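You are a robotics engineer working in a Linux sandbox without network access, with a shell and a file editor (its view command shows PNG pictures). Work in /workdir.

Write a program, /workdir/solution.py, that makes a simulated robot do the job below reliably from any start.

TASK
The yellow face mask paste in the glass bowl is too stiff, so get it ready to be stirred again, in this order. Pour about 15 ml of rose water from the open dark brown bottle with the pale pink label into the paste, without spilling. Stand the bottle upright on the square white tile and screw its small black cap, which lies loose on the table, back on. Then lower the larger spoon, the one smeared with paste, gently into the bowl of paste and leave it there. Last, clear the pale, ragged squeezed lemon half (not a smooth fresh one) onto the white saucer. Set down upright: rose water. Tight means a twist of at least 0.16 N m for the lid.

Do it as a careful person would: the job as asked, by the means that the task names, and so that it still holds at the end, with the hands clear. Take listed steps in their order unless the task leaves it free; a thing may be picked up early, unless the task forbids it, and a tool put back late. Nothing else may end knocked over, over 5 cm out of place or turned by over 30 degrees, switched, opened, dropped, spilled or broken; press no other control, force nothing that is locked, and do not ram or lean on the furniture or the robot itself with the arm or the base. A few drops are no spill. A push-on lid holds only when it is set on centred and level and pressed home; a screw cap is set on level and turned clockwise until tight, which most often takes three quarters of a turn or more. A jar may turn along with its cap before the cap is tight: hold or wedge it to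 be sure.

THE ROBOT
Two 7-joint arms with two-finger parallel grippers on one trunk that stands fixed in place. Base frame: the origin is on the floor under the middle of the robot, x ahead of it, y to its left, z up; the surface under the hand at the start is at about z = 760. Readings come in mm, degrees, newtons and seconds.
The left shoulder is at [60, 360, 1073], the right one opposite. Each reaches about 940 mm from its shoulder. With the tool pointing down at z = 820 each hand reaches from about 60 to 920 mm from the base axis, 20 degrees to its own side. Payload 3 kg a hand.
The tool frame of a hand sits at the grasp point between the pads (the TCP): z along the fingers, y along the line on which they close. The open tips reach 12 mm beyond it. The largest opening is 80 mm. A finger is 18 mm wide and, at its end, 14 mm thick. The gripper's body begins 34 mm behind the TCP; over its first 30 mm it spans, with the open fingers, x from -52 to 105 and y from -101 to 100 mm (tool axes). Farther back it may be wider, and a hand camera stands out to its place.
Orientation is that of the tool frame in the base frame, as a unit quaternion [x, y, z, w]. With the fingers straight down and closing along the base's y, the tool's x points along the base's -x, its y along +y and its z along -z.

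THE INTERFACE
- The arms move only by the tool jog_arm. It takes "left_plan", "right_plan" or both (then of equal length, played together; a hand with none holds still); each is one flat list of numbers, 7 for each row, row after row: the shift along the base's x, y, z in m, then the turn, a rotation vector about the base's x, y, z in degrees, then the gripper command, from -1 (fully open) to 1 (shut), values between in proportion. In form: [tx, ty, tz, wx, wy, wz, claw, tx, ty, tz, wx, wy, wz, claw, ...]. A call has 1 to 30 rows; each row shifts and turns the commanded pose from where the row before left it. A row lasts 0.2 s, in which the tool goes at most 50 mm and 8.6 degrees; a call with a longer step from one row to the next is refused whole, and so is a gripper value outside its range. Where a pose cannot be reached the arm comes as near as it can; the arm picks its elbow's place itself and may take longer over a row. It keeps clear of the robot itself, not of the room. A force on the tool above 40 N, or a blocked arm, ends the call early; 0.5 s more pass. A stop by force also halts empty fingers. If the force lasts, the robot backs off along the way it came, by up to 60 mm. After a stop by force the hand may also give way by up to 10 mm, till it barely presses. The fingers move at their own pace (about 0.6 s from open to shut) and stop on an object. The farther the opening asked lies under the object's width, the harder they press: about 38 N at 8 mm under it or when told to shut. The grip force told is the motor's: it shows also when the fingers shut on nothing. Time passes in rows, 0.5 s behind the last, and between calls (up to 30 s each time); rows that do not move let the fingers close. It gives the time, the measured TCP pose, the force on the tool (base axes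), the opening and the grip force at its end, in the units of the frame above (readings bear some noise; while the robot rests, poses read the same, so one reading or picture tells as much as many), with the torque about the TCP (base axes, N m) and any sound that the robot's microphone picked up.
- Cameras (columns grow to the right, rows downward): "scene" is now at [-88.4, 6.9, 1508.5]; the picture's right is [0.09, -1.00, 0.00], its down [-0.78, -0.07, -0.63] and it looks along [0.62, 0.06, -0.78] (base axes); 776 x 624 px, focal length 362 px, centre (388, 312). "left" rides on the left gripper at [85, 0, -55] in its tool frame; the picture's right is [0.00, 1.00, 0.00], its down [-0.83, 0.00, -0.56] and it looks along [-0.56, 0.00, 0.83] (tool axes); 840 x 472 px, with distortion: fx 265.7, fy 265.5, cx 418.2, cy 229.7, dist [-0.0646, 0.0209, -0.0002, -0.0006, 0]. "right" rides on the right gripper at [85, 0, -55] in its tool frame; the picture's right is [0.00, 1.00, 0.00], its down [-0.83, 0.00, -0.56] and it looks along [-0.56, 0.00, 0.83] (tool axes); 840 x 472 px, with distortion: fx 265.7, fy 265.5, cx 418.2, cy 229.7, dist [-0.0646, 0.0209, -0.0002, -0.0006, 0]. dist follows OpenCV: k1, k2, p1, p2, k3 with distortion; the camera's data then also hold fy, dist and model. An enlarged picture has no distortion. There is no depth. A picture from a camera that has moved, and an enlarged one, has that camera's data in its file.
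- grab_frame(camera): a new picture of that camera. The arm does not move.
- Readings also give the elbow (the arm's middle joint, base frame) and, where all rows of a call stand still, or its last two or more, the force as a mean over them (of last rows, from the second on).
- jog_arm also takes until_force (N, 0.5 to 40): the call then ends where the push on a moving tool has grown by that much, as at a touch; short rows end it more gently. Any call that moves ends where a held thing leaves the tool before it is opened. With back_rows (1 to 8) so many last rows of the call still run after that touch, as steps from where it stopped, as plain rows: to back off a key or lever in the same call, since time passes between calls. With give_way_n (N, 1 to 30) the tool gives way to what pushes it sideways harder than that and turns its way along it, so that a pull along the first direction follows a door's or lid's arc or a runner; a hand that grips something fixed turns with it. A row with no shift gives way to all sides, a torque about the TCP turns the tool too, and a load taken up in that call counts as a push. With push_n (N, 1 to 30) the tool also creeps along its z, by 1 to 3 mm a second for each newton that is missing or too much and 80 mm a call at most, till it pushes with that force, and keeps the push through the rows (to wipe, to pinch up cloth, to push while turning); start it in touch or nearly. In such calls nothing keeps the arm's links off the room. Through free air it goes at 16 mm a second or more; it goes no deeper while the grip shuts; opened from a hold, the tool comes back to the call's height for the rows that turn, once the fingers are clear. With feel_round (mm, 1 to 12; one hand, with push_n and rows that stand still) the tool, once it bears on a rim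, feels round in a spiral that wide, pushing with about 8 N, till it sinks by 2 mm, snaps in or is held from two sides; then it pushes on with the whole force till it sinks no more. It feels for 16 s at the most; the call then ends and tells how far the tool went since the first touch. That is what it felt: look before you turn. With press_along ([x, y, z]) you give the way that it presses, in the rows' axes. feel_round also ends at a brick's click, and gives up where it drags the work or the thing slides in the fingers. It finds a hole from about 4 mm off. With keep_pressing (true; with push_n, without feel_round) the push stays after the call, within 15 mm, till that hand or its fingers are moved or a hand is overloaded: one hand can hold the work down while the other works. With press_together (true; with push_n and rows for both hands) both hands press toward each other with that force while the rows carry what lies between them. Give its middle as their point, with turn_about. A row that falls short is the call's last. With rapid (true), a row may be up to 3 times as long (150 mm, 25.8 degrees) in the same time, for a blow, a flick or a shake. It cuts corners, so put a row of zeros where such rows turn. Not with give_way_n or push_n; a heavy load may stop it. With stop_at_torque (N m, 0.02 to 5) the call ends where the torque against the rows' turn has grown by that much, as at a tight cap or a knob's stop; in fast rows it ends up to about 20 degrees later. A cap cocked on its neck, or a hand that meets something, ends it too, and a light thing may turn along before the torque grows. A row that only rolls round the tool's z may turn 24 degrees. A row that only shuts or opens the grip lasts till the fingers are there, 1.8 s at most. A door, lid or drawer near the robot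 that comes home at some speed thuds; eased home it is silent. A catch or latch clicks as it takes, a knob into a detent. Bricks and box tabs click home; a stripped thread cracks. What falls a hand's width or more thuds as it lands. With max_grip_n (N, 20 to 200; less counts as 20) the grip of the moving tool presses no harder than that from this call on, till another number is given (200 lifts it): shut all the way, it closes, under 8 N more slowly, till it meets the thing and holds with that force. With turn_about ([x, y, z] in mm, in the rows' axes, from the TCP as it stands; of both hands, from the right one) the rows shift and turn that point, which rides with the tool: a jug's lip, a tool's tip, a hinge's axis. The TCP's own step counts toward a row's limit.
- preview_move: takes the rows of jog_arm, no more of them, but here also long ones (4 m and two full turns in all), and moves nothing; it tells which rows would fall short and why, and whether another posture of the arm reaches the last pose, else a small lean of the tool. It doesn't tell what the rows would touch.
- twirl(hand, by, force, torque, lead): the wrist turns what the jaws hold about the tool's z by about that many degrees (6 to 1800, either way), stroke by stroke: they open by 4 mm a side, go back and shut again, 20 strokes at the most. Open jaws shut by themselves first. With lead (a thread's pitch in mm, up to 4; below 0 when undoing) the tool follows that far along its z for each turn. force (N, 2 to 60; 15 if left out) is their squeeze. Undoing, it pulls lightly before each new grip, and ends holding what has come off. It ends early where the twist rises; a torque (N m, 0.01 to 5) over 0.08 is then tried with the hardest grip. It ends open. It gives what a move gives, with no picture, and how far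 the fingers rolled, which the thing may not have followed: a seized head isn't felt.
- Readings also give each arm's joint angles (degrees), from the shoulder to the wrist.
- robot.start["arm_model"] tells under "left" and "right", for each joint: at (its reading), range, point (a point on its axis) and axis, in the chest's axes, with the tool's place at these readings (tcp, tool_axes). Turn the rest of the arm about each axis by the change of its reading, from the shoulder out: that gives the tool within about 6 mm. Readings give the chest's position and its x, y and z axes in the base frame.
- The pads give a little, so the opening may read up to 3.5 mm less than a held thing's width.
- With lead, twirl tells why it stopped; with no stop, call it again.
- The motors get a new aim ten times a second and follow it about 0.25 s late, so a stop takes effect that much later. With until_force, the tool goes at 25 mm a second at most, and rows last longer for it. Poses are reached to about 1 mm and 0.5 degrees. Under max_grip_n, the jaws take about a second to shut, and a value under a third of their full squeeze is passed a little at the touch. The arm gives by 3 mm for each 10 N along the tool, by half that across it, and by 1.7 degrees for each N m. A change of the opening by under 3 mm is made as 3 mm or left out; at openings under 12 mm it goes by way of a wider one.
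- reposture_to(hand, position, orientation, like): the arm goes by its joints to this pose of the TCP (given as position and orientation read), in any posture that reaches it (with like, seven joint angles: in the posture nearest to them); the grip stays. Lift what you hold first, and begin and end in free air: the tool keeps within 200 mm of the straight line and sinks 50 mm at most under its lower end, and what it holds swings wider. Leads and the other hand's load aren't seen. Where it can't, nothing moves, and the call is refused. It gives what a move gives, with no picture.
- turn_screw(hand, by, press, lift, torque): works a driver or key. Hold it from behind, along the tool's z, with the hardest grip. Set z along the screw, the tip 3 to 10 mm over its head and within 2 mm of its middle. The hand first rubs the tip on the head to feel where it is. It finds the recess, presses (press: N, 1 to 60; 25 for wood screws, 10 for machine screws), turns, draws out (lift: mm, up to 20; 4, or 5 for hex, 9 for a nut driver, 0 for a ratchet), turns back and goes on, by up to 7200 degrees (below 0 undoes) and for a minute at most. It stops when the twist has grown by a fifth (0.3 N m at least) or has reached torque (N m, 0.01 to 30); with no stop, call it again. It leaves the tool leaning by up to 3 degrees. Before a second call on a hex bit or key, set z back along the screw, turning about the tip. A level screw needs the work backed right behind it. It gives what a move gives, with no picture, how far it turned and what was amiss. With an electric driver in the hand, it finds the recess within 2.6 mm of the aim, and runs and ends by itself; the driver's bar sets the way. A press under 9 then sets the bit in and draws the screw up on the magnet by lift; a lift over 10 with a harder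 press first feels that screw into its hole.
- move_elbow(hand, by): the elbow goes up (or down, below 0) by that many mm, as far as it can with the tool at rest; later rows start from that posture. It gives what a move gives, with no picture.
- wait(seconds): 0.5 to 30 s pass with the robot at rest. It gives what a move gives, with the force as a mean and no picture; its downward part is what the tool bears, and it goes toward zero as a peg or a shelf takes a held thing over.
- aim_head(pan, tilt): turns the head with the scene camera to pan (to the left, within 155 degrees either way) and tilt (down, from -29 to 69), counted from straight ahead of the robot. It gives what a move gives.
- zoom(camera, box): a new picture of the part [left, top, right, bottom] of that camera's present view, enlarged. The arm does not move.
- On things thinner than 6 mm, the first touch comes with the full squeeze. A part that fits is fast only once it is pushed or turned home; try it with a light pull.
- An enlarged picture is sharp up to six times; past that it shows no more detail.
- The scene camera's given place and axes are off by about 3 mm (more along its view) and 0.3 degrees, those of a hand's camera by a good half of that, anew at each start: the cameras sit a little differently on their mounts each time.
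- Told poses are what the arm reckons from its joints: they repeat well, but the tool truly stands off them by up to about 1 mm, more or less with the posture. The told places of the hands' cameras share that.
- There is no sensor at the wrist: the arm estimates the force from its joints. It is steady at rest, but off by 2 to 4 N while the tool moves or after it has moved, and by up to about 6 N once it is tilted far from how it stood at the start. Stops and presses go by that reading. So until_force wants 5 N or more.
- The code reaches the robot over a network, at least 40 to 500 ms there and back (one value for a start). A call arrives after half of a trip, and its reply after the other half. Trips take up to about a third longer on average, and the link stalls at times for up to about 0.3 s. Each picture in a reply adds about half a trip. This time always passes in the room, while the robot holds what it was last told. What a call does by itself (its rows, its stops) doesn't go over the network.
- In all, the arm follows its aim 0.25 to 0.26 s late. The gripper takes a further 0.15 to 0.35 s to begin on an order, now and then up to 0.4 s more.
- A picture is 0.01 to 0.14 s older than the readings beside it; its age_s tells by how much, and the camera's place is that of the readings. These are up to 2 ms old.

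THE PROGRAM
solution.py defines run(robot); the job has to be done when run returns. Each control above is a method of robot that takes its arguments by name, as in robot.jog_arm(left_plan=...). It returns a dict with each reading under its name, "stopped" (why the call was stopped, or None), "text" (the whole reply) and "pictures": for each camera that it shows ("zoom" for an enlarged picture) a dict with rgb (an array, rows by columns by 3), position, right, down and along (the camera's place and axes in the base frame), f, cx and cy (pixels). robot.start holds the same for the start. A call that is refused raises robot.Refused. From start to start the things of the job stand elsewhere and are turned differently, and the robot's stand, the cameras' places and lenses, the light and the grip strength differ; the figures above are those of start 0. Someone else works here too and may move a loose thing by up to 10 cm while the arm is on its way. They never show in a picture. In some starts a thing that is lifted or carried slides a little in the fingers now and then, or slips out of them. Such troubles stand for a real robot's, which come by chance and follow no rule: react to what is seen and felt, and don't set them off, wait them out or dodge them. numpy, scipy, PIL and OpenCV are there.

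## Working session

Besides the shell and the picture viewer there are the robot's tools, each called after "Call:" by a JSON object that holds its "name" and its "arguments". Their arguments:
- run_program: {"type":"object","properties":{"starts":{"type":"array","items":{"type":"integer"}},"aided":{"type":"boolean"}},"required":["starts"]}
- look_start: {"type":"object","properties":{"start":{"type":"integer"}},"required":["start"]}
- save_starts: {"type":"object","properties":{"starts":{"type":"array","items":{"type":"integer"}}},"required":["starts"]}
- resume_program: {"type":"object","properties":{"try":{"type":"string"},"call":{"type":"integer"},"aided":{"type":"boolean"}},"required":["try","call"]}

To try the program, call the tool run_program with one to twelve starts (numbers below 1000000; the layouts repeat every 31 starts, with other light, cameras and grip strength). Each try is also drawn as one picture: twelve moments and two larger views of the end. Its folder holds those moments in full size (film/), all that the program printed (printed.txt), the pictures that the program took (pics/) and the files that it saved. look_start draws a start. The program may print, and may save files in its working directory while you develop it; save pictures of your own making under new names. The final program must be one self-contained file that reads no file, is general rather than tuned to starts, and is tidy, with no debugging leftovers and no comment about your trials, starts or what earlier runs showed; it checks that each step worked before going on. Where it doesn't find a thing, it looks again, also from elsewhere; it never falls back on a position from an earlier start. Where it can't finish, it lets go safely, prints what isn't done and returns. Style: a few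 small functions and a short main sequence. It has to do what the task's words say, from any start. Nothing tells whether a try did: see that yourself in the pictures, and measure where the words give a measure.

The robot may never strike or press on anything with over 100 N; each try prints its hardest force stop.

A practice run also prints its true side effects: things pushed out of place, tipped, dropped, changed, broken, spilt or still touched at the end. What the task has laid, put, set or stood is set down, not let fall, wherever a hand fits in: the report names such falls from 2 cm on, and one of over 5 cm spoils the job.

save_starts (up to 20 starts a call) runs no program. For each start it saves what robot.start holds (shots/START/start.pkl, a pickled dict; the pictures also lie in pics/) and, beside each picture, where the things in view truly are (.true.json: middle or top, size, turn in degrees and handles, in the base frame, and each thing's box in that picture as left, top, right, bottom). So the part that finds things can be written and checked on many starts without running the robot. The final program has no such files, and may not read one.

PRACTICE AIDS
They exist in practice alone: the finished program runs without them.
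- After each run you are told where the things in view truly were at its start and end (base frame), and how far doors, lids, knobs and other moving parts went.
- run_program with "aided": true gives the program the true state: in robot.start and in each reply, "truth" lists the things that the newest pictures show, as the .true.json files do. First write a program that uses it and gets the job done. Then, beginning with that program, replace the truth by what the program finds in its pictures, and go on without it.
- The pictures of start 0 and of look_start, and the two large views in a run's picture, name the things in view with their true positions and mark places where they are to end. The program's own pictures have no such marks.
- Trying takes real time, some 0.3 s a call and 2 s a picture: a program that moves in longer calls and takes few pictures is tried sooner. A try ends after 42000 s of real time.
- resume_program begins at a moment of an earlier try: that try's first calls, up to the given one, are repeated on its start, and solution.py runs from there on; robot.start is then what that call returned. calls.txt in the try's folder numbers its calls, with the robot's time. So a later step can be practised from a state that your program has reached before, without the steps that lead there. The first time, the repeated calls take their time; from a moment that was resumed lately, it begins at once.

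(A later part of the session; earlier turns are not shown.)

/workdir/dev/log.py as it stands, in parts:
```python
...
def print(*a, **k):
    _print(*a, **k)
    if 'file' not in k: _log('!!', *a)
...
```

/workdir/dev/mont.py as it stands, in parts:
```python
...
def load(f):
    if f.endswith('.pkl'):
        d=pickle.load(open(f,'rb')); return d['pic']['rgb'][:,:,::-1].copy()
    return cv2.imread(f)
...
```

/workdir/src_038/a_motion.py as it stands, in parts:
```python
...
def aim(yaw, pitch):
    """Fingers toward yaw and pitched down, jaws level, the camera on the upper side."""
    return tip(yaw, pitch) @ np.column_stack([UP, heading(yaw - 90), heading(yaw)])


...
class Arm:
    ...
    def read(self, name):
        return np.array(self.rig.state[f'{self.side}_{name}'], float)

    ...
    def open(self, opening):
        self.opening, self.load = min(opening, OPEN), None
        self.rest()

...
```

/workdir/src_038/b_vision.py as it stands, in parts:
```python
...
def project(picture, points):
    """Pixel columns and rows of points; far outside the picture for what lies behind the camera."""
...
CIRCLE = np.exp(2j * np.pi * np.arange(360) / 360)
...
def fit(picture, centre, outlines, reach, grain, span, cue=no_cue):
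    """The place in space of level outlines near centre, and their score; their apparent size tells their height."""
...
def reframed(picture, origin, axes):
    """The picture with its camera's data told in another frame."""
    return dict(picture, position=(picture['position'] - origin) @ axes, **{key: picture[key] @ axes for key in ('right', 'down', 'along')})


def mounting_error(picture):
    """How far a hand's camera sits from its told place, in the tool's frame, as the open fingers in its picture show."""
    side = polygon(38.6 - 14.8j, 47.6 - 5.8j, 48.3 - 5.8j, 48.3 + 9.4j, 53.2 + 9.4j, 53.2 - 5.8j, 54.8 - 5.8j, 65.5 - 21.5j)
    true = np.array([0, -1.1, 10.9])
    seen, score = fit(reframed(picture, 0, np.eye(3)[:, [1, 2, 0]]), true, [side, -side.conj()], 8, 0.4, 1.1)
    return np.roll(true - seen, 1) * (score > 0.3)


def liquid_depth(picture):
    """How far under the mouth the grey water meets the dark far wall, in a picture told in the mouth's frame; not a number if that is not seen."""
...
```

```bash
cd /workdir && cat dev/d8.py; echo ------; cat dev/s13.py | head -40; echo ------; ls runs/038_start1003 runs/038_start1003/pics | head -150 | tr '\n' ' '; echo; head -c 1500 runs/038_start1003/calls.txt; awk 'length>140{print FILENAME": "FNR": "length}' src/*.py
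```

```text
# pour summary: standing, in hand, and standing again on the tile (from the ring pictures)
import pickle,sys,glob,re
for f in ('a_motion','b_vision'): exec(open(f'/workdir/src/{f}.py').read())
for run in sorted(sum((glob.glob('runs/%s*'%a) for a in sys.argv[1:]),[])):
    L=open(run+'/log.txt').read(); o=[]
    for l in L.split('\n'):
        if 'DEPTH' in l: o.append(l.split()[-1])
        if 'ANGLE' in l: a=float(l.split('ANGLE')[1].split()[0]); o.append('(A%.1f m%.1f)'%(a,2.6*(a-56.9)))
        if '!!' in l and 'pour' in l: o.append('!!')
    m=re.search(r'#(\d+) see tile right',L); T=[]
    for f in sorted(glob.glob(run+'/*_ring.pkl')):
        d=pickle.load(open(f,'rb'))
        if m and int(f.split('/')[-1].split('_')[0])>int(m[1]) and len(d['outlines'])==2 and d['state']['right_width']>50: T.append(liquid_depth(reframed(d['pic'],d['found'],np.eye(3))))
    print(run[5:],*o,'| tile',np.round(T,1),'ml %.1f'%(1.164*(T[-1]-float(o[0]))) if T else '')
------
import pickle,json,glob
from PIL import Image
exec(open('/workdir/dev/sim.py').read().replace("obstacles = lambda","_obst=obstacles\nobstacles = lambda"))
def pic(f):
    d=json.load(open(f+'.json')); d={k:(np.array(v) if isinstance(v,list) else v) for k,v in d.items()}; d['rgb']=np.array(Image.open(f+'.png').convert('RGB')); return d
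R='runs/035_start140/'
rig=make(16)
for f in sorted(glob.glob(R+'0[01]*_scene.pkl')):
    d=pickle.load(open(f,'rb')); s=Sight(*d['sight'])
    if s.score>0.4: rig.seen[d['name']]=s
P=[pic(R+'pics/'+n) for n in ('007_scene','020_left','021_right')]
print(P[0].keys())
rig.fixed=_obst(P,rig.posts()); print(len(rig.fixed),[tuple(np.round(p).astype(int).tolist()) for p in rig.fixed if apart(p,(717,-188))<300])
print([c for c in rig.robot.clutter if apart(c,(717,-188))<350])
rig.settle('tile'); rig.floors['bottle']=767; rig.seen['bottle']=Sight(np.array([717.4,-187.9,767]),0,1)
rig.state.update(pickle.load(open(R+'172_lemon_scene.pkl','rb'))['state'])
mouth, posts = at(rig.seen['bottle'].place, rig.floors['bottle'] + 103), rig.posts('bottle')
ratings, postures = rig.right.foresee([gripping(rig, yaw) for yaw in YAWS], posts, OPEN)
to_neck = np.array([rig.left.foresee([capping(mouth, yaw + 180 + skew) for yaw in YAWS], posts, 44, postures)[0] for skew in SKEWS])
to_cap = np.max([rig.left.foresee([cap_taking(upright_cap(rig), yaw)] * len(YAWS), rig.posts('cap'), 60, postures)[0] for yaw in YAWS[::2]],0)
for i,y in enumerate(YAWS):
    if ratings[i]>-3: print(y,'%.2f'%ratings[i],why(rig.right,gripping(rig,y),posts,OPEN)[1:3],to_neck[:,i].clip(-9),'%.2f'%to_cap[i],why(rig.left,capping(mouth,y+180+SKEWS[to_neck[:,i].argmax()]),posts,44)[:3])
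------
runs/038_start1003: calls.txt film film.png pics printed.txt solution.py  runs/038_start1003/pics: 000_left.json 000_left.png 000_right.json 000_right.png 000_scene.json 000_scene.png 007_scene.json 007_scene.png 008_zoom.json 008_zoom.png 009_zoom.json 009_zoom.png 010_zoom.json 010_zoom.png 011_zoom.json 011_zoom.png 013_zoom.json 013_zoom.png 014_zoom.json 014_zoom.png 015_zoom.json 015_zoom.png 016_zoom.json 016_zoom.png 017_zoom.json 017_zoom.png 018_zoom.json 018_zoom.png 019_zoom.json 019_zoom.png 021_zoom.json 021_zoom.png 022_left.json 022_left.png 023_right.json 023_right.png 027_right.json 027_right.png 028_zoom.json 028_zoom.png 031_right.json 031_right.png 032_zoom.json 032_zoom.png 034_right.json 034_right.png 035_zoom.json 035_zoom.png 039_right.json 039_right.png 040_zoom.json 040_zoom.png 041_zoom.json 041_zoom.png 045_right.json 045_right.png 046_zoom.json 046_zoom.png 049_right.json 049_right.png 050_zoom.json 050_zoom.png 052_right.json 052_right.png 053_zoom.json 053_zoom.png 056_right.json 056_right.png 057_zoom.json 057_zoom.png 058_zoom.json 058_zoom.png 062_right.json 062_right.png 063_zoom.json 063_zoom.png 065_right.json 065_right.png 066_zoom.json 066_zoom.png 075_right.json 075_right.png 076_zoom.json 076_zoom.png 077_zoom.json 077_zoom.png 078_zoom.json 078_zoom.png 082_right.json 082_right.png 083_zoom.json 083_zoom.png 085_right.json 085_right.png 086_zoom.json 086_zoom.png 094_right.json 094_right.png 095_zoom.json 095_zoom.png 096_zoom.json 096_zoom.png 098_zoom.json 098_zoom.png 099_zoom.json 099_zoom.png 103_right.json 103_right.png 104_zoom.json 104_zoom.png 109_right.json 109_right.png 110_zoom.json 110_zoom.png 114_right.json 114_right.png 115_zoom.json 115_zoom.png 120_scene.json 120_scene.png 121_zoom.json 121_zoom.png 122_zoom.json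 122_zoom.png 123_zoom.json 123_zoom.png 124_zoom.json 124_zoom.png 125_zoom.json 125_zoom.png 126_zoom.json 126_zoom.png 127_zoom.json 127_zoom.png 128_zoom.json 128_zoom.png 130_zoom.json 130_zoom.png 131_zoom.json 131_zoom.png 132_zoom.json 
1 3.5 s jog_arm
2 6.4 s jog_arm
3 7.2 s jog_arm
4 9.8 s jog_arm
5 10.9 s aim_head
6 11.0 s grab_frame
7 11.1 s zoom
8 15.0 s zoom
9 15.7 s zoom
10 17.2 s zoom
11 17.7 s zoom
12 18.2 s zoom
13 18.7 s zoom
14 19.2 s zoom
15 19.8 s zoom
16 20.1 s zoom
17 23.0 s zoom
18 23.8 s zoom
19 24.0 s grab_frame
20 24.1 s grab_frame
21 29.1 s preview_move
22 32.9 s jog_arm
23 33.0 s grab_frame
24 33.1 s zoom
25 35.1 s jog_arm
26 35.2 s grab_frame
27 35.3 s zoom
28 38.0 s jog_arm
29 38.1 s grab_frame
30 38.2 s zoom
31 40.6 s jog_arm
32 45.1 s wait
33 45.2 s grab_frame
34 45.4 s zoom
35 47.1 s zoom
36 49.0 s jog_arm
37 50.0 s jog_arm
38 50.1 s grab_frame
39 50.2 s zoom
40 52.8 s jog_arm
41 52.9 s grab_frame
42 53.0 s zoom
43 55.6 s jog_arm
44 55.7 s grab_frame
45 55.8 s zoom
46 61.9 s wait
47 62.0 s grab_frame
48 62.1 s zoom
49 63.7 s zoom
50 65.0 s preview_move
51 69.7 s jog_arm
52 69.8 s grab_frame
53 70.0 s zoom
54 72.4 s jog_arm
55 72.5 s grab_frame
56 72.6 s zoom
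57 74.1 s jog_arm
58 76.9 s jog_arm
59 82.5 s wait
60 87.4 s jog_arm
61 92.0 s wait
62 92.1 s grab_frame
63 92.2 s zoom
64 93.8 s zoom
65 93.9 s zoom
66 96.7 s preview_move
67 100.1 s jog_arm
68 100.2 s grab_frame
69 100.3 s zoom
70 102.6 s jog_arm
71 102.7 s grab_frame
72 102.8 s zoom
73 104.4 s jog_arm
74 107.0 s jog_arm
75 112.6 s wait
76 117.6 s jog_arm
77 122.2 s wait
78 122.3 s grab_frame
79 122.4 s zoom
80 124.1 s zoom
81 124.2 s zoom
82 125.9 s zoom
83 127.7 s preview_move
84 132.1 s jog_arm
85 132.2 s grab_frame
86 132src/a_motion.py: 256: 148
src/b_vision.py: 62: 149
src/b_vision.py: 186: 153
src/b_vision.py: 194: 149
src/b_vision.py: 273: 147
src/b_vision.py: 294: 147
src/d_steps.py: 4: 142
src/d_steps.py: 217: 146
src/d_steps.py: 259: 142
src/d_steps.py: 262: 144
src/d_steps.py: 265: 141
src/d_steps.py: 421: 142
```

View /workdir/runs/038_start1003/film.png

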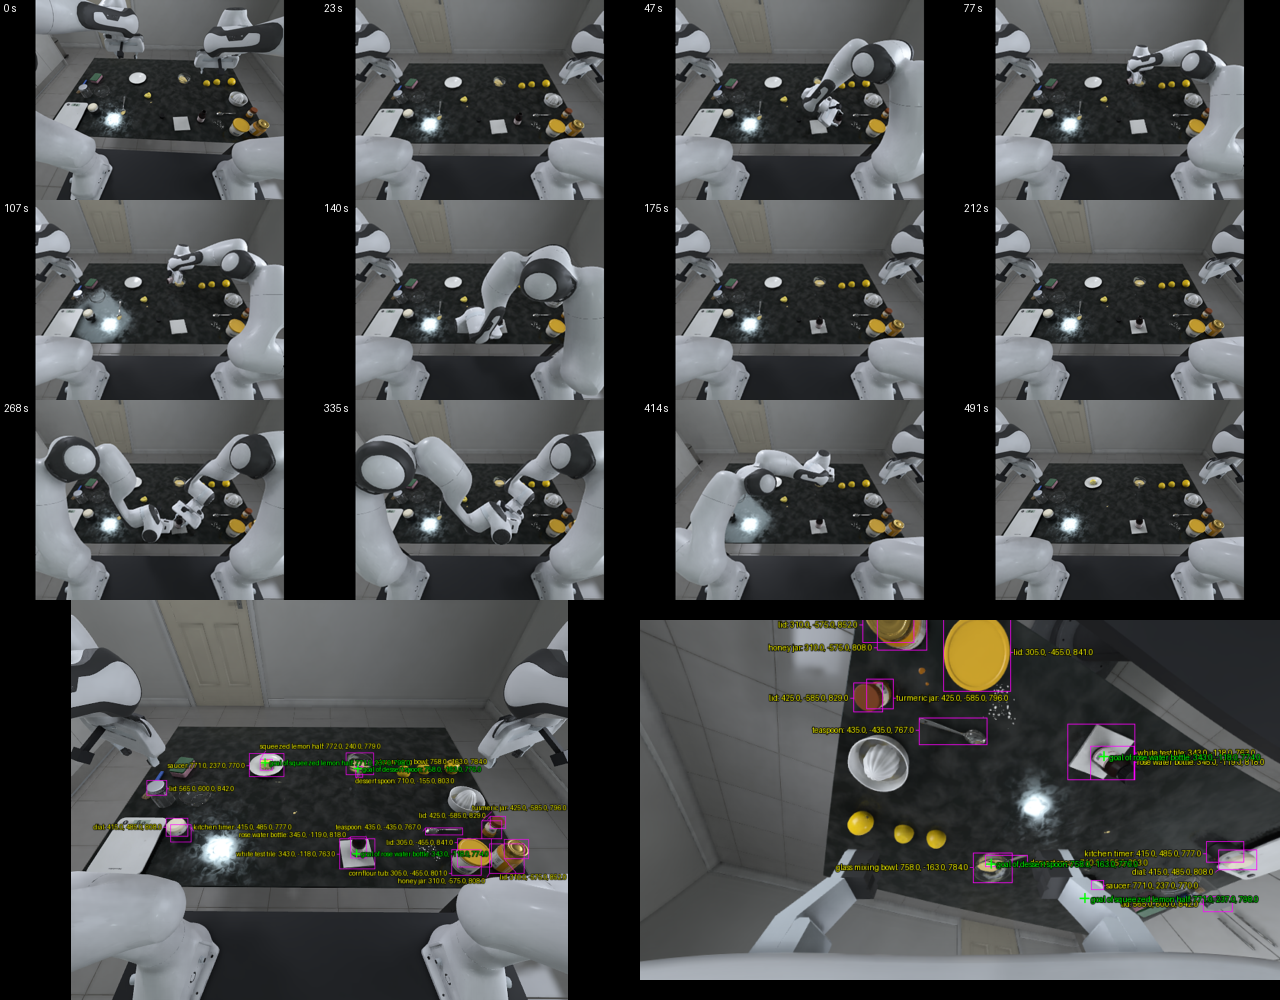

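```bash
cd /workdir && sed -n 86,190p runs/038_start1003/calls.txt | tr '\n' ';'; echo; ls runs/038_start1003/pics | grep png | sed -n 64,140p | tr '\n' ' '; cat runs/038_start1003/pics/040_zoom.json
```

```text
86 132.3 s zoom;87 134.9 s jog_arm;88 140.0 s jog_arm;89 141.2 s jog_arm;90 141.3 s grab_frame;91 141.4 s zoom;92 143.7 s jog_arm;93 145.5 s jog_arm;94 146.7 s jog_arm;95 146.8 s grab_frame;96 146.9 s zoom;97 148.1 s jog_arm;98 154.6 s jog_arm;99 155.7 s aim_head;100 155.8 s grab_frame;101 155.9 s zoom;102 159.8 s zoom;103 160.5 s zoom;104 162.0 s zoom;105 162.5 s zoom;106 163.0 s zoom;107 163.6 s zoom;108 164.1 s zoom;109 164.4 s zoom;110 167.6 s zoom;111 168.4 s zoom;112 174.7 s preview_move;113 180.6 s jog_arm;114 180.7 s grab_frame;115 180.8 s zoom;116 182.9 s jog_arm;117 183.0 s grab_frame;118 183.1 s zoom;119 185.5 s jog_arm;120 185.6 s grab_frame;121 185.8 s zoom;122 188.4 s jog_arm;123 190.3 s jog_arm;124 190.3 s grab_frame;125 190.5 s zoom;126 192.8 s jog_arm;127 193.6 s jog_arm;128 194.4 s jog_arm;129 195.6 s jog_arm;130 197.2 s jog_arm;131 198.2 s jog_arm;132 199.0 s jog_arm;133 199.8 s jog_arm;134 200.6 s jog_arm;135 201.4 s jog_arm;136 202.9 s jog_arm;137 203.8 s jog_arm;138 204.9 s jog_arm;139 210.5 s jog_arm;140 211.6 s aim_head;141 211.7 s grab_frame;142 211.8 s zoom;143 215.4 s zoom;144 216.2 s zoom;145 217.7 s zoom;146 218.2 s zoom;147 218.7 s zoom;148 219.2 s zoom;149 219.8 s zoom;150 220.1 s zoom;151 223.3 s zoom;152 224.2 s zoom;153 230.4 s preview_move;154 236.4 s jog_arm;155 236.4 s grab_frame;156 236.6 s zoom;157 238.7 s jog_arm;158 238.7 s grab_frame;159 238.9 s zoom;160 241.5 s jog_arm;161 241.6 s grab_frame;162 241.8 s zoom;163 244.6 s jog_arm;164 246.7 s jog_arm;165 246.8 s grab_frame;166 246.9 s zoom;167 252.8 s preview_move;168 259.8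 s jog_arm;169 262.2 s jog_arm;170 262.3 s grab_frame;171 262.4 s zoom;172 265.3 s jog_arm;173 265.3 s grab_frame;174 265.5 s zoom;175 268.4 s jog_arm;176 270.4 s jog_arm;177 272.4 s jog_arm;178 272.6 s preview_move;179 275.9 s jog_arm;180 279.3 s jog_arm;181 279.4 s grab_frame;182 279.6 s zoom;183 281.1 s jog_arm;184 284.1 s jog_arm;185 285.3 s jog_arm;186 285.4 s grab_frame;187 285.5 s zoom;188 287.3 s jog_arm;189 287.4 s grab_frame;190 287.5 s zoom;
124_zoom.png 125_zoom.png 126_zoom.png 127_zoom.png 128_zoom.png 130_zoom.png 131_zoom.png 132_zoom.png 136_right.png 137_zoom.png 139_right.png 140_zoom.png 143_right.png 144_zoom.png 147_right.png 148_zoom.png 166_scene.png 167_zoom.png 168_zoom.png 169_zoom.png 170_zoom.png 171_zoom.png 172_zoom.png 173_zoom.png 174_zoom.png 175_zoom.png 176_zoom.png 178_zoom.png 182_right.png 183_zoom.png 185_right.png 186_zoom.png 188_right.png 189_zoom.png 192_right.png 193_zoom.png 198_left.png 199_zoom.png 201_left.png 202_zoom.png 210_right.png 211_zoom.png 216_right.png 217_zoom.png 219_right.png 220_zoom.png 258_right.png 259_zoom.png 269_scene.png 270_zoom.png 271_zoom.png 272_zoom.png 273_zoom.png 274_zoom.png 275_zoom.png 276_zoom.png 277_zoom.png 278_zoom.png 283_left.png 284_zoom.png 286_left.png 287_zoom.png 293_left.png 294_zoom.png 301_left.png 302_zoom.png 303_zoom.png 308_scene.png 309_zoom.png 310_zoom.png 311_zoom.png 312_zoom.png 313_zoom.png 314_zoom.png 315_zoom.png 316_zoom.png 320_left.png {"position": [381.6, -231.0, 909.5], "right": [-0.8651, 0.5017, 0.0027], "down": [0.4174, 0.7226, -0.5511], "along": [-0.2784, -0.4756, -0.8344], "f": 417.6, "cx": 430.6, "cy": 73.4, "age_s": 0.069}
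```

```bash
cd /workdir && cat > dev/u1.py <<'E'
import json,glob,sys
from PIL import Image
for f in ('a_motion','b_vision'): exec(open(f'/workdir/src/{f}.py').read())
def pic(f):
    d=json.load(open(f+'.json')); d={k:(np.array(v) if isinstance(v,list) else v) for k,v in d.items()}; d['rgb']=np.array(Image.open(f+'.png').convert('RGB')); return d
if __name__=='__main__':
  R='runs/038_start1003/pics/'
  ims=[]
  for n in ('110','137','140','144','148','183','186','189','193'):
    p=pic(R+n+'_zoom'); g=np.array([346,-119,870.])
    c,s=fit(p,g,np.outer((11.5,13.55),CIRCLE),10,0.15,1.25,rim_cue)
    print(n,p['position'],np.round(c,1),round(s,2),p['rgb'].shape)
    im=p['rgb'].copy()
    for r in (11.5,13.55):
        for q in project(p,c+np.c_[r*CIRCLE.real,r*CIRCLE.imag,0*CIRCLE.real][::10]): cv2.circle(im,tuple(int(v) for v in q),2,(0,255,0),-1)
    ims.append(cv2.resize(im,(400,400)))
  Image.fromarray(np.vstack([np.hstack(ims[i:i+3]) for i in (0,3,6)])).save('m1.png')
E
python dev/u1.py
```

```text
110 [ 336.2 -100.3  916.4] [ 344.1 -120.4  870. ] 0.55 (475, 840, 3)
137 [ 423.8 -164.  1057.4] [ 343.  -119.1  868.5] 0.56 (475, 840, 3)
140 [ 422.3 -164.2  947. ] [ 343.6 -119.5  870.1] 0.43 (475, 840, 3)
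144 [ 358.7 -128.9  917.3] [ 344.1 -119.6  866.6] 0.55 (475, 840, 3)
148 [ 358.6 -126.8  910.5] [ 344.6 -118.8  870.4] 0.57 (475, 840, 3)
183 [ 404.2 -189.8 1049.6] [ 339.9 -113.7  855.4] 0.54 (475, 840, 3)
186 [ 401.2 -185.6  939.4] [ 344.2 -118.5  870.1] 0.41 (475, 840, 3)
189 [ 350.8 -127.4  910. ] [ 343.1 -117.7  870.3] 0.47 (475, 840, 3)
193 [ 355.2 -129.9  916.5] [ 343.8 -117.8  867. ] 0.51 (475, 840, 3)
```

View /workdir/m1.png

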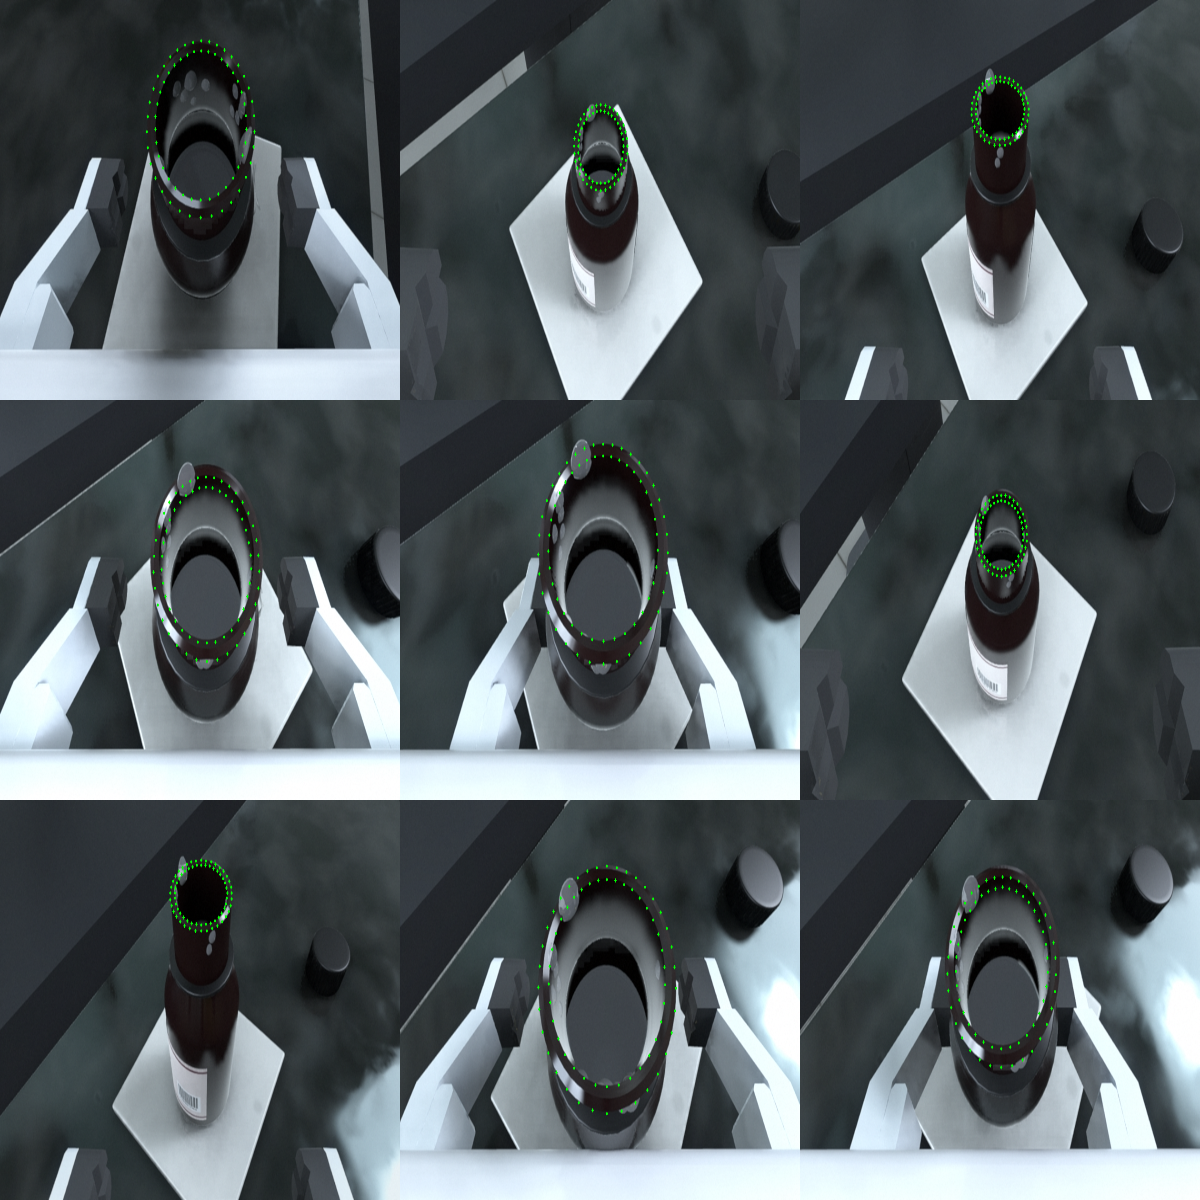

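```bash
cd /workdir && cat dev/r1.py; ls runs/*/*_ring.pkl | wc -l; nproc; cat dev/log.py
```

```text
import pickle,sys,glob
for f in ('a_motion','b_vision'): exec(open(f'/workdir/src/{f}.py').read())
out=[]
for f in sys.argv[1:]:
    d=pickle.load(open('runs/'+f+'_ring.pkl','rb')); p=d['pic']; c=d['found']; r=abs(d['outlines'][-1][0])
    im=(255*(p['rgb']/255.)**0.6).astype(np.uint8)[...,::-1].copy(); print(f,im.shape,np.round(p['position']-c,1))
    for u in project(p,np.array([c+r*heading(a) for a in range(0,360,10)])): cv2.circle(im,tuple(int(x) for x in u),2,(0,0,255),-1)
    k=min(500/im.shape[1],400/im.shape[0]); im=cv2.resize(im,None,fx=k,fy=k,interpolation=cv2.INTER_AREA); o=np.zeros((400,500,3),np.uint8); o[:im.shape[0],:im.shape[1]]=im; out.append(o)
while len(out)%3: out.append(out[0]*0)
cv2.imwrite('m1.png',np.vstack([np.hstack(out[i:i+3]) for i in range(0,len(out),3)]))
897
2


# ======== development logging (not part of the final program)
import pickle as _pk, time as _time, traceback as _tb
np.set_printoptions(precision=1, suppress=True, linewidth=220)
_NAMES = {'bottle': 'rose water bottle', 'bowl': 'glass mixing bowl', 'tile': 'white test tile', 'spoon': 'dessert spoon',
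          'lemon': 'squeezed lemon half', 'saucer': 'saucer', 'cap': 'cap', 'empty bowl': 'empty glass bowl'}
_G = {'n': 0, 'pic': None, 'truth': {}, 'f': open('log.txt', 'w'), 'rig': None, 'ncall': 0, 'fresh': set()}
def _log(*a):
    r = _G['rig']
    print('%6.1f #%d' % (r.state['t'] if r else 0, _G['ncall']), *a, file=_G['f'], flush=True)
_print = print
def print(*a, **k):
    _print(*a, **k)
    if 'file' not in k: _log('!!', *a)
def _true(name):
    return _G['truth'].get(_NAMES[name])
def _short(t): return t and '%s yaw %s tilt %s z %s' % (t['centre'], t.get('yaw'), t.get('tilt'), t.get('foot_top_z'))
_call = Rig.call
def _c(self, control, **kw):
    _G['rig'] = self; _G['ncall'] += 1
    o = _call(self, control, **kw)
    if control == 'wait' and kw['seconds'] == 5 and self.right.load:
        a = self.right; ax = a.pose[1] @ a.load.origin[1][2]; _log('TILT %.2f' % np.degrees(np.arccos(ax[2])), 'roll %.0f' % np.degrees(np.arcsin(a.pose[1][2, 1])), 'F', a.read('gripper_force'))
    if o.get('stopped'): _log('stopped', control, o['stopped'][:150])
    for l in o['text'].split('\n'):
        if any(w in l for w in ('sound', 'heard', 'fall short')): _log('   ', control, l[:170])
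    if o.get('pictures'):
        _G['pic'] = list(o['pictures'].values())[0]; _G['n'] += 1
    _G['fresh'] = set()
    for t in o.get('truth') or []:
        n = t['name']
        if n == 'lid':
            if abs(t['size'][0] - 33) > 3: continue
            n = 'cap'
        if n == 'fresh lemon half': continue
        old = _G['truth'].get(n); _G['truth'][n] = t; _G['fresh'].add(n)
        held = [a for a in (self.left, self.right) if a.opening == 0 and np.linalg.norm(a.pose[0] - t['centre']) < 75]
        if held and n in ('rose water bottle', 'cap', 'dessert spoon', 'squeezed lemon half'):
            a = min(held, key=lambda a: np.linalg.norm(a.pose[0] - t['centre'])); p, R = a.pose
            rel = (np.array(t['centre']) - p) @ R
            last = _G.get('rel' + n)
            if last is None or np.linalg.norm(rel - last) > 2.0:
                _log('   in hand', a.side, n, rel, 'tilt', t.get('tilt'), 'pitch %.1f' % np.degrees(np.arctan2(-R[2, 2], R[2, 0])), 'w', a.width); _G['rel' + n] = rel
        elif old and np.linalg.norm(np.array(old['centre']) - t['centre']) > 2.5:
            _log('   MOVED', n, old['centre'], '->', _short(t)); _G.pop('rel' + n, None)
    return o
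Rig.call = _c
def _save(tag, **extra):
    f = '%03d_%s.pkl' % (_G['ncall'], tag.replace(' ', '_'))
    _pk.dump({'pic': _G['pic'], 'truth': dict(_G['truth']), 'state': {k: v for k, v in _G['rig'].state.items() if k not in ('pictures', 'truth')}, **extra}, open(f, 'wb'))
def _cam(picture): return 'scene' if picture['position'][2] > 1400 else min(_G['rig'].arms, key=lambda a: np.linalg.norm(a.pose[0] + a.pose[1] @ (85, 0, -55) - picture['position'])).side
_detect = detect
def detect(picture, name, centre, reach, taken=()):
    s = _detect(picture, name, centre, reach, taken); t = _true(name); e = ''; _G['pic'] = picture
    if t:
        true = np.array(t['centre'], float) + (61 * heading(t['yaw']) if name == 'spoon' else 0)
        e = 'err %s' % (s.place - true)[:2] + (' dyaw %.0f' % ((s.yaw - t['yaw'] + 180) % 360 - 180) if name == 'spoon' else '')
    cam = _cam(picture)
    _log('see', name, cam, 'reach', reach, s.place[:2], '%.2f' % s.score, e, 'LOW' if s.score < THINGS[name].least else '')
    if reach < 200 or name == 'cap' and not taken: _save(f'{name}_{cam}' + 'big' * (reach > 25), name=name, centre=centre, reach=reach, sight=tuple(s))
    return s
_search = search
def search(picture, kind, *a, **k):
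    s = _search(picture, kind, *a, **k)
    if kind is HANDLE: _log('HANDLE', s.place, s.yaw, '%.2f' % s.score); _G['pic'] = picture; _save('handle')
    elif kind.cue is no_cue:
        n = 'spoon' if kind.symmetry else 'bowl'; _log('CONFIRM %s%.2f/%.0f' % (n[:3], s.score, apart(s.place, a[0]))); _G['pic'] = picture; _save('confirm' + n, centre=a[0], yaw=s.yaw)
    return s
_fit = fit
def fit(picture, centre, outlines, *a):
    c, s = _fit(picture, centre, outlines, *a)
    if _G['rig'] is None:
        _log('camera error', (centre - c)[[2, 0, 1]], '%.2f' % s); return c, s
    _G['pic'] = picture; t = _true('bottle' if len(outlines) == 2 else 'cap')
    _log('mouth' if len(outlines) == 2 else 'captop', c, '%.2f' % s, 'guess', centre, 'true', _short(t)); _save('ring', centre=centre, outlines=outlines, found=c)
    return c, s
_ld = liquid_depth
def liquid_depth(picture):
    d = _ld(picture); _log('DEPTH', d and round(d, 2)); _G['pic'] = picture; _save('depth'); return d
_choose = Rig.choose
def _ch(self, options, posts, opening):
    t = _time.process_time(); o = _choose(self, options, posts, opening)
    r = o.arm.foresee([o.route], posts, opening)[0][0]
    _log('choose', len(options), o.arm.side, 'rating %.2f cost %.2f' % (r, o.cost), 'yaw %.0f pitch %.0f' % (bearing(o.route[-1][1][:, 1]) + 90, np.degrees(np.arctan2(-o.route[-1][1][2, 2], o.route[-1][1][2, 0]))), '%.1fs' % (_time.process_time() - t))
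    return o
Rig.choose = _ch
def _wrap(name, show=lambda a, r: ''):
    f = globals()[name]
    def g(*a, **k):
        r = f(*a, **k); _log(name, show(a, r)); return r
    globals()[name] = g
_wrap('tilt_bottle', lambda a, r: 'ANGLE %.1f mouth %s' % (a[2], a[1]))
_wrap('stroke', lambda a, r: 'angle %d twist %.2f cap %s bottle %s' % (a[2], r, _short(_true('cap')), _short(_true('bottle'))))
_wrap('release', lambda a, r: '%s %s' % (a[0].side, a[0].pose[0]))
_lift = lift
def lift(rig, arm, name, *a):
    _lift(rig, arm, name, *a)
    if name == 'spoon': _G['pic'] = rig.frame(arm.side); _save('held', side=arm.side)
_shut = Arm.shut
def _sh(self, *a):
    try: return _shut(self, *a)
    finally: _log('shut', self.side, self.width, self.read('gripper_force'))
Arm.shut = _sh
for _i, _s in enumerate(STEPS):
    def _g(rig, k=_s.name, f=_s.action):
        _log('==== STEP', k); f(rig); _log('==== done', k)
    STEPS[_i] = _s._replace(action=_g)
_dc = detect_cap
def detect_cap(picture, place):
    s = _dc(picture, place); t = _true('cap'); _G['pic'] = picture; cam = _cam(picture)
    _log('see cap', cam, 'reach 25', s.place[:2], '%.2f' % s.score, t and 'err %s' % (s.place - t['centre'])[:2], 'tilt', s.tilt, 'true', t and t['tilt'], 'yaw %.0f' % s.yaw)
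    _save(f'cap_{cam}', name='cap', centre=place, reach=25, sight=tuple(s)); return s
_run = run
def run(robot):
    try: _run(robot)
    except Exception:
        _log(_tb.format_exc()); _print('CRASH', _tb.format_exc()[-120:])
    finally:
        r = _G['rig']; r.zoom('scene', MIDDLE, 400); _save('end')
        _log('END', {n: _short(_true(n)) for n in ('bottle', 'cap', 'tile', 'spoon', 'bowl', 'lemon', 'saucer')})
```

```bash
cd /workdir && cat > dev/u2.py <<'E'
# builds a set of close mouth pictures
import pickle,glob,sys
exec(open('dev/u1.py').read().split("if __name__")[0])
MOUTH = np.array([-2.5, 0, 53]) @ aim(0, 22)
def toolpose(p):
    a=np.arctan2(0.56,0.83); a=np.radians(34)
    C=np.array([[0,1,0],[-np.cos(a),0,-np.sin(a)],[-np.sin(a),0,np.cos(a)]])
    R=np.array([p['right'],p['down'],p['along']]).T@C
    return p['position']-R@(85,0,-55),R
def rings(run):
    s=pic(run+'/pics/000_right'); e=mounting_error(reframed(s,*toolpose(s))); last=None
    for f in sorted(glob.glob(run+'/pics/*.png')):
        f=f[:-4]; cam=f.split('_')[-1]
        if cam!='zoom': last=cam; continue
        if last!='right': continue
        p=pic(f); pos,R=toolpose(p); g=pos+R@MOUTH; p['position']=p['position']+R@e
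        u=project(p,g); h,w=p['rgb'].shape[:2]
        if abs(R[2,2]+0.375)<0.03 and abs(u[0]-w/2)<110 and abs(u[1]-h/2)<110: yield f,p,g,pos,R
if __name__=='__main__':
  D=[]
  for f in sorted(glob.glob('runs/*/*_ring.pkl')):
    d=pickle.load(open(f,'rb'))
    if len(d['outlines'])!=2: continue
    t=d['truth'].get('rose water bottle')
    D.append(dict(f=f[5:],pic={k:v for k,v in d['pic'].items() if k!='whole'},guess=d['centre'],z=t and t.get('foot_top_z')[1],w=d['state']['right_width']))
  print(len(D))
  for run in sorted(glob.glob('runs/038*')):
    o=[]
    for f,p,g,pos,R in rings(run):
        o.append((f[-8:-5],int(p['f'])))
    print(run,o)
  pickle.dump(D,open('/tmp/rings.pkl','wb'))
  from collections import Counter; print(Counter(d['f'][:3] for d in D), sum(d['z'] is None for d in D))
E
python dev/u2.py
```

```text
Traceback (most recent call last):
  File "/workdir/dev/u2.py", line 23, in <module>
    if len(d['outlines'])!=2: continue
           ~^^^^^^^^^^^^
KeyError: 'outlines'
```

```bash
cd /workdir && sed -i "s/if len(d\['outlines'\])!=2: continue/if len(d.get('outlines',d.get('radii',())))!=2: continue/" dev/u2.py && python dev/u2.py; free -g
```

```text
726
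runs/038_start1000 [('029', 854), ('036', 420), ('041', 420), ('042', 801), ('046', 418), ('050', 418), ('053', 420), ('057', 420), ('058', 801), ('076', 417), ('077', 806), ('078', 417), ('096', 418), ('097', 812), ('098', 418), ('099', 418), ('110', 421), ('115', 581), ('136', 853), ('142', 420), ('147', 418), ('165', 307), ('171', 384), ('174', 370), ('214', 389)]
runs/038_start1001 [('028', 860), ('035', 423), ('041', 420), ('042', 830), ('047', 421), ('051', 423), ('054', 423), ('058', 421), ('059', 836), ('078', 421), ('079', 836), ('080', 421), ('098', 421), ('099', 836), ('100', 421), ('101', 421), ('112', 423), ('117', 587), ('136', 860), ('142', 424), ('147', 423), ('165', 313), ('171', 383), ('174', 372), ('214', 392)]
runs/038_start1002 [('026', 866), ('033', 419), ('038', 417), ('039', 842), ('043', 416), ('047', 420), ('051', 417), ('055', 419), ('056', 868), ('074', 417), ('075', 924), ('076', 417), ('093', 419), ('094', 924), ('096', 419), ('097', 419), ('108', 417), ('113', 593), ('132', 860), ('138', 419), ('143', 417), ('161', 308), ('167', 379), ('170', 366), ('210', 387)]
runs/038_start1003 [('028', 854), ('035', 416), ('040', 417), ('041', 825), ('046', 416), ('050', 419), ('053', 416), ('057', 417), ('058', 831), ('076', 419), ('077', 897), ('078', 419), ('095', 417), ('096', 897), ('098', 417), ('099', 417), ('110', 417), ('115', 591), ('137', 860), ('144', 419), ('148', 417), ('183', 855), ('189', 417), ('193', 419), ('211', 321), ('217', 378), ('220', 382), ('259', 403)]
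runs/038_start1004 [('059', 854), ('066', 405), ('071', 407), ('072', 821), ('077', 407), ('081', 406), ('084', 407), ('088', 407), ('089', 851), ('106', 405), ('107', 846), ('108', 405), ('125', 407), ('126', 851), ('127', 407), ('128', 407), ('139', 407), ('144', 591), ('170', 854), ('177', 405), ('181', 406), ('198', 298), ('203', 366), ('206', 356), ('245', 376)]
runs/038_start1005 [('026', 860), ('033', 419), ('038', 420), ('039', 847), ('043', 420), ('047', 420), ('050', 420), ('054', 420), ('055', 847), ('073', 420), ('074', 847), ('075', 420), ('092', 420), ('093', 853), ('094', 420), ('095', 420), ('106', 423), ('112', 587), ('132', 866), ('138', 422), ('143', 420), ('163', 316), ('168', 371), ('171', 376), ('211', 396)]
runs/038_start1006 [('029', 854), ('036', 427), ('041', 423), ('042', 811), ('047', 423), ('050', 424), ('054', 423), ('058', 423), ('059', 811), ('077', 424), ('078', 811), ('080', 424), ('097', 423), ('098', 811), ('099', 423), ('100', 423), ('111', 423), ('117', 581), ('138', 860), ('144', 426), ('149', 424), ('167', 316), ('173', 360), ('176', 375), ('216', 398)]
runs/038_start1007 [('027', 854), ('034', 416), ('039', 416), ('040', 807), ('045', 416), ('048', 416), ('052', 416), ('056', 414), ('057', 824), ('075', 416), ('076', 824), ('078', 416), ('096', 416), ('097', 824), ('098', 416), ('099', 416), ('110', 417), ('115', 584), ('135', 861), ('141', 417), ('146', 414), ('164', 308), ('170', 321), ('175', 378), ('178', 367), ('218', 388)]
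runs/038_start1015 [('027', 842), ('034', 408), ('039', 407), ('040', 757), ('044', 408), ('048', 406), ('051', 406), ('055', 406), ('056', 762), ('074', 410), ('075', 757), ('076', 410), ('094', 407), ('095', 757), ('096', 407), ('097', 407), ('108', 407), ('113', 573), ('132', 848), ('138', 408), ('142', 408), ('161', 259), ('166', 368), ('169', 355), ('209', 380)]
runs/038_start1020 [('026', 853), ('033', 423), ('038', 419), ('039', 770), ('043', 420), ('047', 420), ('051', 420), ('055', 420), ('056', 775), ('074', 421), ('075', 771), ('077', 421), ('094', 421), ('095', 776), ('097', 421), ('098', 421), ('109', 418), ('114', 575), ('135', 854), ('141', 420), ('146', 419), ('164', 307), ('170', 378), ('173', 366), ('213', 388)]
Counter({'035': 213, '034': 154, '037': 116, '026': 70, '022': 52, '036': 40, '023': 23, '033': 18, '030': 16, '021': 11, '025': 10, '029': 3}) 0
               total        used        free      shared  buff/cache   available
Mem:               3           0           1           0           2           3
Swap:              0           0           0
```

```bash
cd /workdir && rm /tmp/rings.pkl; cat > dev/u3.py <<'E'
exec(open('dev/u2.py').read().split("if __name__=='__main__':\n  D")[0])
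for run in sorted(sum((glob.glob('runs/%s*'%a) for a in sys.argv[1:]),[])):
    R_=list(rings(run)); f0=R_[1][1]['f']; o=[]; S=[]
    for f,p,g,pos,R in R_:
        if abs(p['f']/f0-1)>0.02: continue
        c,s=fit(p,g,np.outer((11.5,13.55),CIRCLE),10,0.15,1.25,rim_cue)
        standing=g[2]<873
        d=liquid_depth(reframed(p,c,np.eye(3)))
        o.append('%s:%s%.1f/%.2f/d%.1f'%(f[-8:-5],'z' if standing else 'h',c[2] if standing else c[2]-g[2],s,d))
        if standing: S.append(d)
    print(run[5:],*o,'\n   ML',np.round(1.164*(np.array(S[2:])-S[1]),1),flush=True)
E
python dev/u3.py 038
```

```text
038_start1000 036:z863.7/0.73/d45.7 041:z863.8/0.72/d45.7 046:h-0.3/0.75/d45.7 050:h-0.3/0.74/d45.7 053:h-0.4/0.75/d45.6 057:h-0.4/0.75/d45.6 076:h-0.6/0.72/d55.2 078:h-0.6/0.72/d55.2 096:h-0.5/0.60/d60.3 098:h-0.5/0.61/d60.3 099:h-0.5/0.61/d60.3 110:z871.0/0.59/d59.0 142:z871.1/0.64/d59.2 147:z871.0/0.64/d59.5 
   ML [15.5 15.7 16.1]
038_start1001 035:z864.3/0.69/d59.6 041:z864.2/0.74/d59.7 047:h1.3/0.80/d59.6 051:h1.3/0.80/d59.6 054:h1.2/0.79/d59.5 058:h1.2/0.78/d59.6 078:h1.2/0.71/d70.0 080:h1.2/0.72/d69.9 098:h1.1/0.70/d71.5 100:h1.1/0.70/d71.6 101:h1.1/0.70/d71.5 112:z871.1/0.62/d71.3 142:z871.5/0.63/d70.5 147:z871.5/0.67/d70.4 
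   ML [13.5 12.6 12.5]
038_start1002 033:z864.1/0.74/d50.2 038:z864.0/0.76/d50.2 043:h0.6/0.80/d50.8 047:h0.5/0.77/d50.4 051:h0.5/0.80/d50.2 055:h0.5/0.79/d50.1 074:h0.2/0.70/d59.4 076:h0.2/0.70/d59.4 093:h0.2/0.72/d64.5 096:h0.2/0.72/d64.6 097:h0.2/0.73/d64.6 108:z870.6/0.68/d64.0 138:z871.1/0.73/d63.6 143:z871.3/0.73/d63.7 
   ML [16.1 15.6 15.7]
038_start1003 035:z863.4/0.52/d46.7 040:z863.3/0.53/d46.5 046:h0.4/0.54/d46.5 050:h0.4/0.54/d46.6 053:h0.3/0.51/d46.5 057:h0.3/0.51/d46.4 076:h0.6/0.57/d56.1 078:h0.6/0.57/d56.1 095:h0.6/0.56/d59.5 098:h0.6/0.56/d59.6 099:h0.6/0.57/d59.5 110:z870.7/0.55/d60.0 144:z867.1/0.55/d55.4 148:z871.0/0.57/d59.3 189:z871.1/0.49/d60.7 193:z867.6/0.51/d55.8 
   ML [15.7 10.4 14.9 16.5 10.8]
038_start1004 066:z864.2/0.77/d48.9 071:z864.4/0.77/d48.8 077:h0.4/0.79/d48.4 081:h0.3/0.77/d48.5 084:h0.2/0.74/d48.5 088:h0.2/0.75/d48.6 106:h0.6/0.68/d59.0 108:h0.5/0.68/d59.0 125:h0.5/0.61/d61.8 127:h0.5/0.61/d61.9 128:h0.5/0.61/d62.0 139:z871.3/0.66/d62.6 177:z871.2/0.64/d62.3 181:z871.2/0.66/d62.5 
   ML [16.1 15.7 15.9]
038_start1005 033:z863.5/0.80/d55.8 038:z863.6/0.80/d55.9 043:h0.5/0.79/d55.5 047:h0.5/0.83/d55.6 050:h0.5/0.81/d55.6 054:h0.5/0.81/d55.8 073:h0.6/0.80/d65.3 075:h0.6/0.80/d65.4 092:h0.5/0.67/d68.7 094:h0.5/0.67/d68.8 095:h0.6/0.68/d69.0 106:z870.6/0.63/d69.6 138:z870.8/0.64/d69.1 143:z871.1/0.67/d69.4 
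   ML [15.9 15.4 15.7]
038_start1006 036:z863.9/0.57/d60.0 041:z864.1/0.67/d60.4 047:h0.1/0.70/d60.3 050:h-0.0/0.70/d60.3 054:h-0.1/0.69/d60.3 058:h-0.1/0.68/d60.3 077:h-0.1/0.51/d70.0 080:h-0.2/0.51/d69.9 097:h-0.2/0.47/d74.0 099:h-0.2/0.46/d74.0 100:h-0.2/0.47/d74.0 111:z870.3/0.46/d72.9 144:z870.6/0.49/d73.1 149:z870.7/0.49/d73.3 
   ML [14.6 14.8 15. ]
038_start1007 034:z863.9/0.68/d58.7 039:z864.1/0.71/d58.7 045:h0.3/0.73/d58.8 048:h0.3/0.73/d58.8 052:h0.3/0.74/d58.8 056:h0.3/0.72/d58.8 075:h0.3/0.67/d67.7 078:h0.3/0.67/d67.7 096:h0.2/0.82/d74.2 098:h0.2/0.81/d74.2 099:h0.2/0.81/d74.2 110:z871.0/0.68/d72.8 141:z871.0/0.68/d72.7 146:z871.0/0.70/d72.7 
   ML [16.4 16.3 16.3]
038_start1015 034:z863.9/0.73/d52.7 039:z863.9/0.70/d52.7 044:h0.5/0.72/d52.9 048:h0.6/0.71/d52.8 051:h0.5/0.71/d52.9 055:h0.6/0.71/d52.8 074:h0.6/0.59/d61.2 076:h0.6/0.59/d61.3 094:h0.6/0.61/d65.7 096:h0.7/0.60/d65.8 097:h0.7/0.59/d65.8 108:z871.1/0.67/d65.1 138:z871.0/0.71/d64.7 142:z870.9/0.69/d64.7 
   ML [14.4 14.  14. ]
038_start1020 033:z865.1/0.65/d58.5 038:z864.9/0.66/d58.4 043:h1.9/0.75/d58.3 047:h1.8/0.77/d58.4 051:h1.8/0.79/d58.3 055:h1.8/0.80/d58.3 074:h1.8/0.66/d68.6 077:h1.8/0.66/d68.6 094:h1.9/0.70/d69.7 097:h1.9/0.70/d69.8 098:h1.9/0.70/d69.8 109:z871.2/0.70/d71.3 141:z871.6/0.68/d71.6 146:z871.6/0.70/d71.5 
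   ML [15.  15.4 15.2]
```

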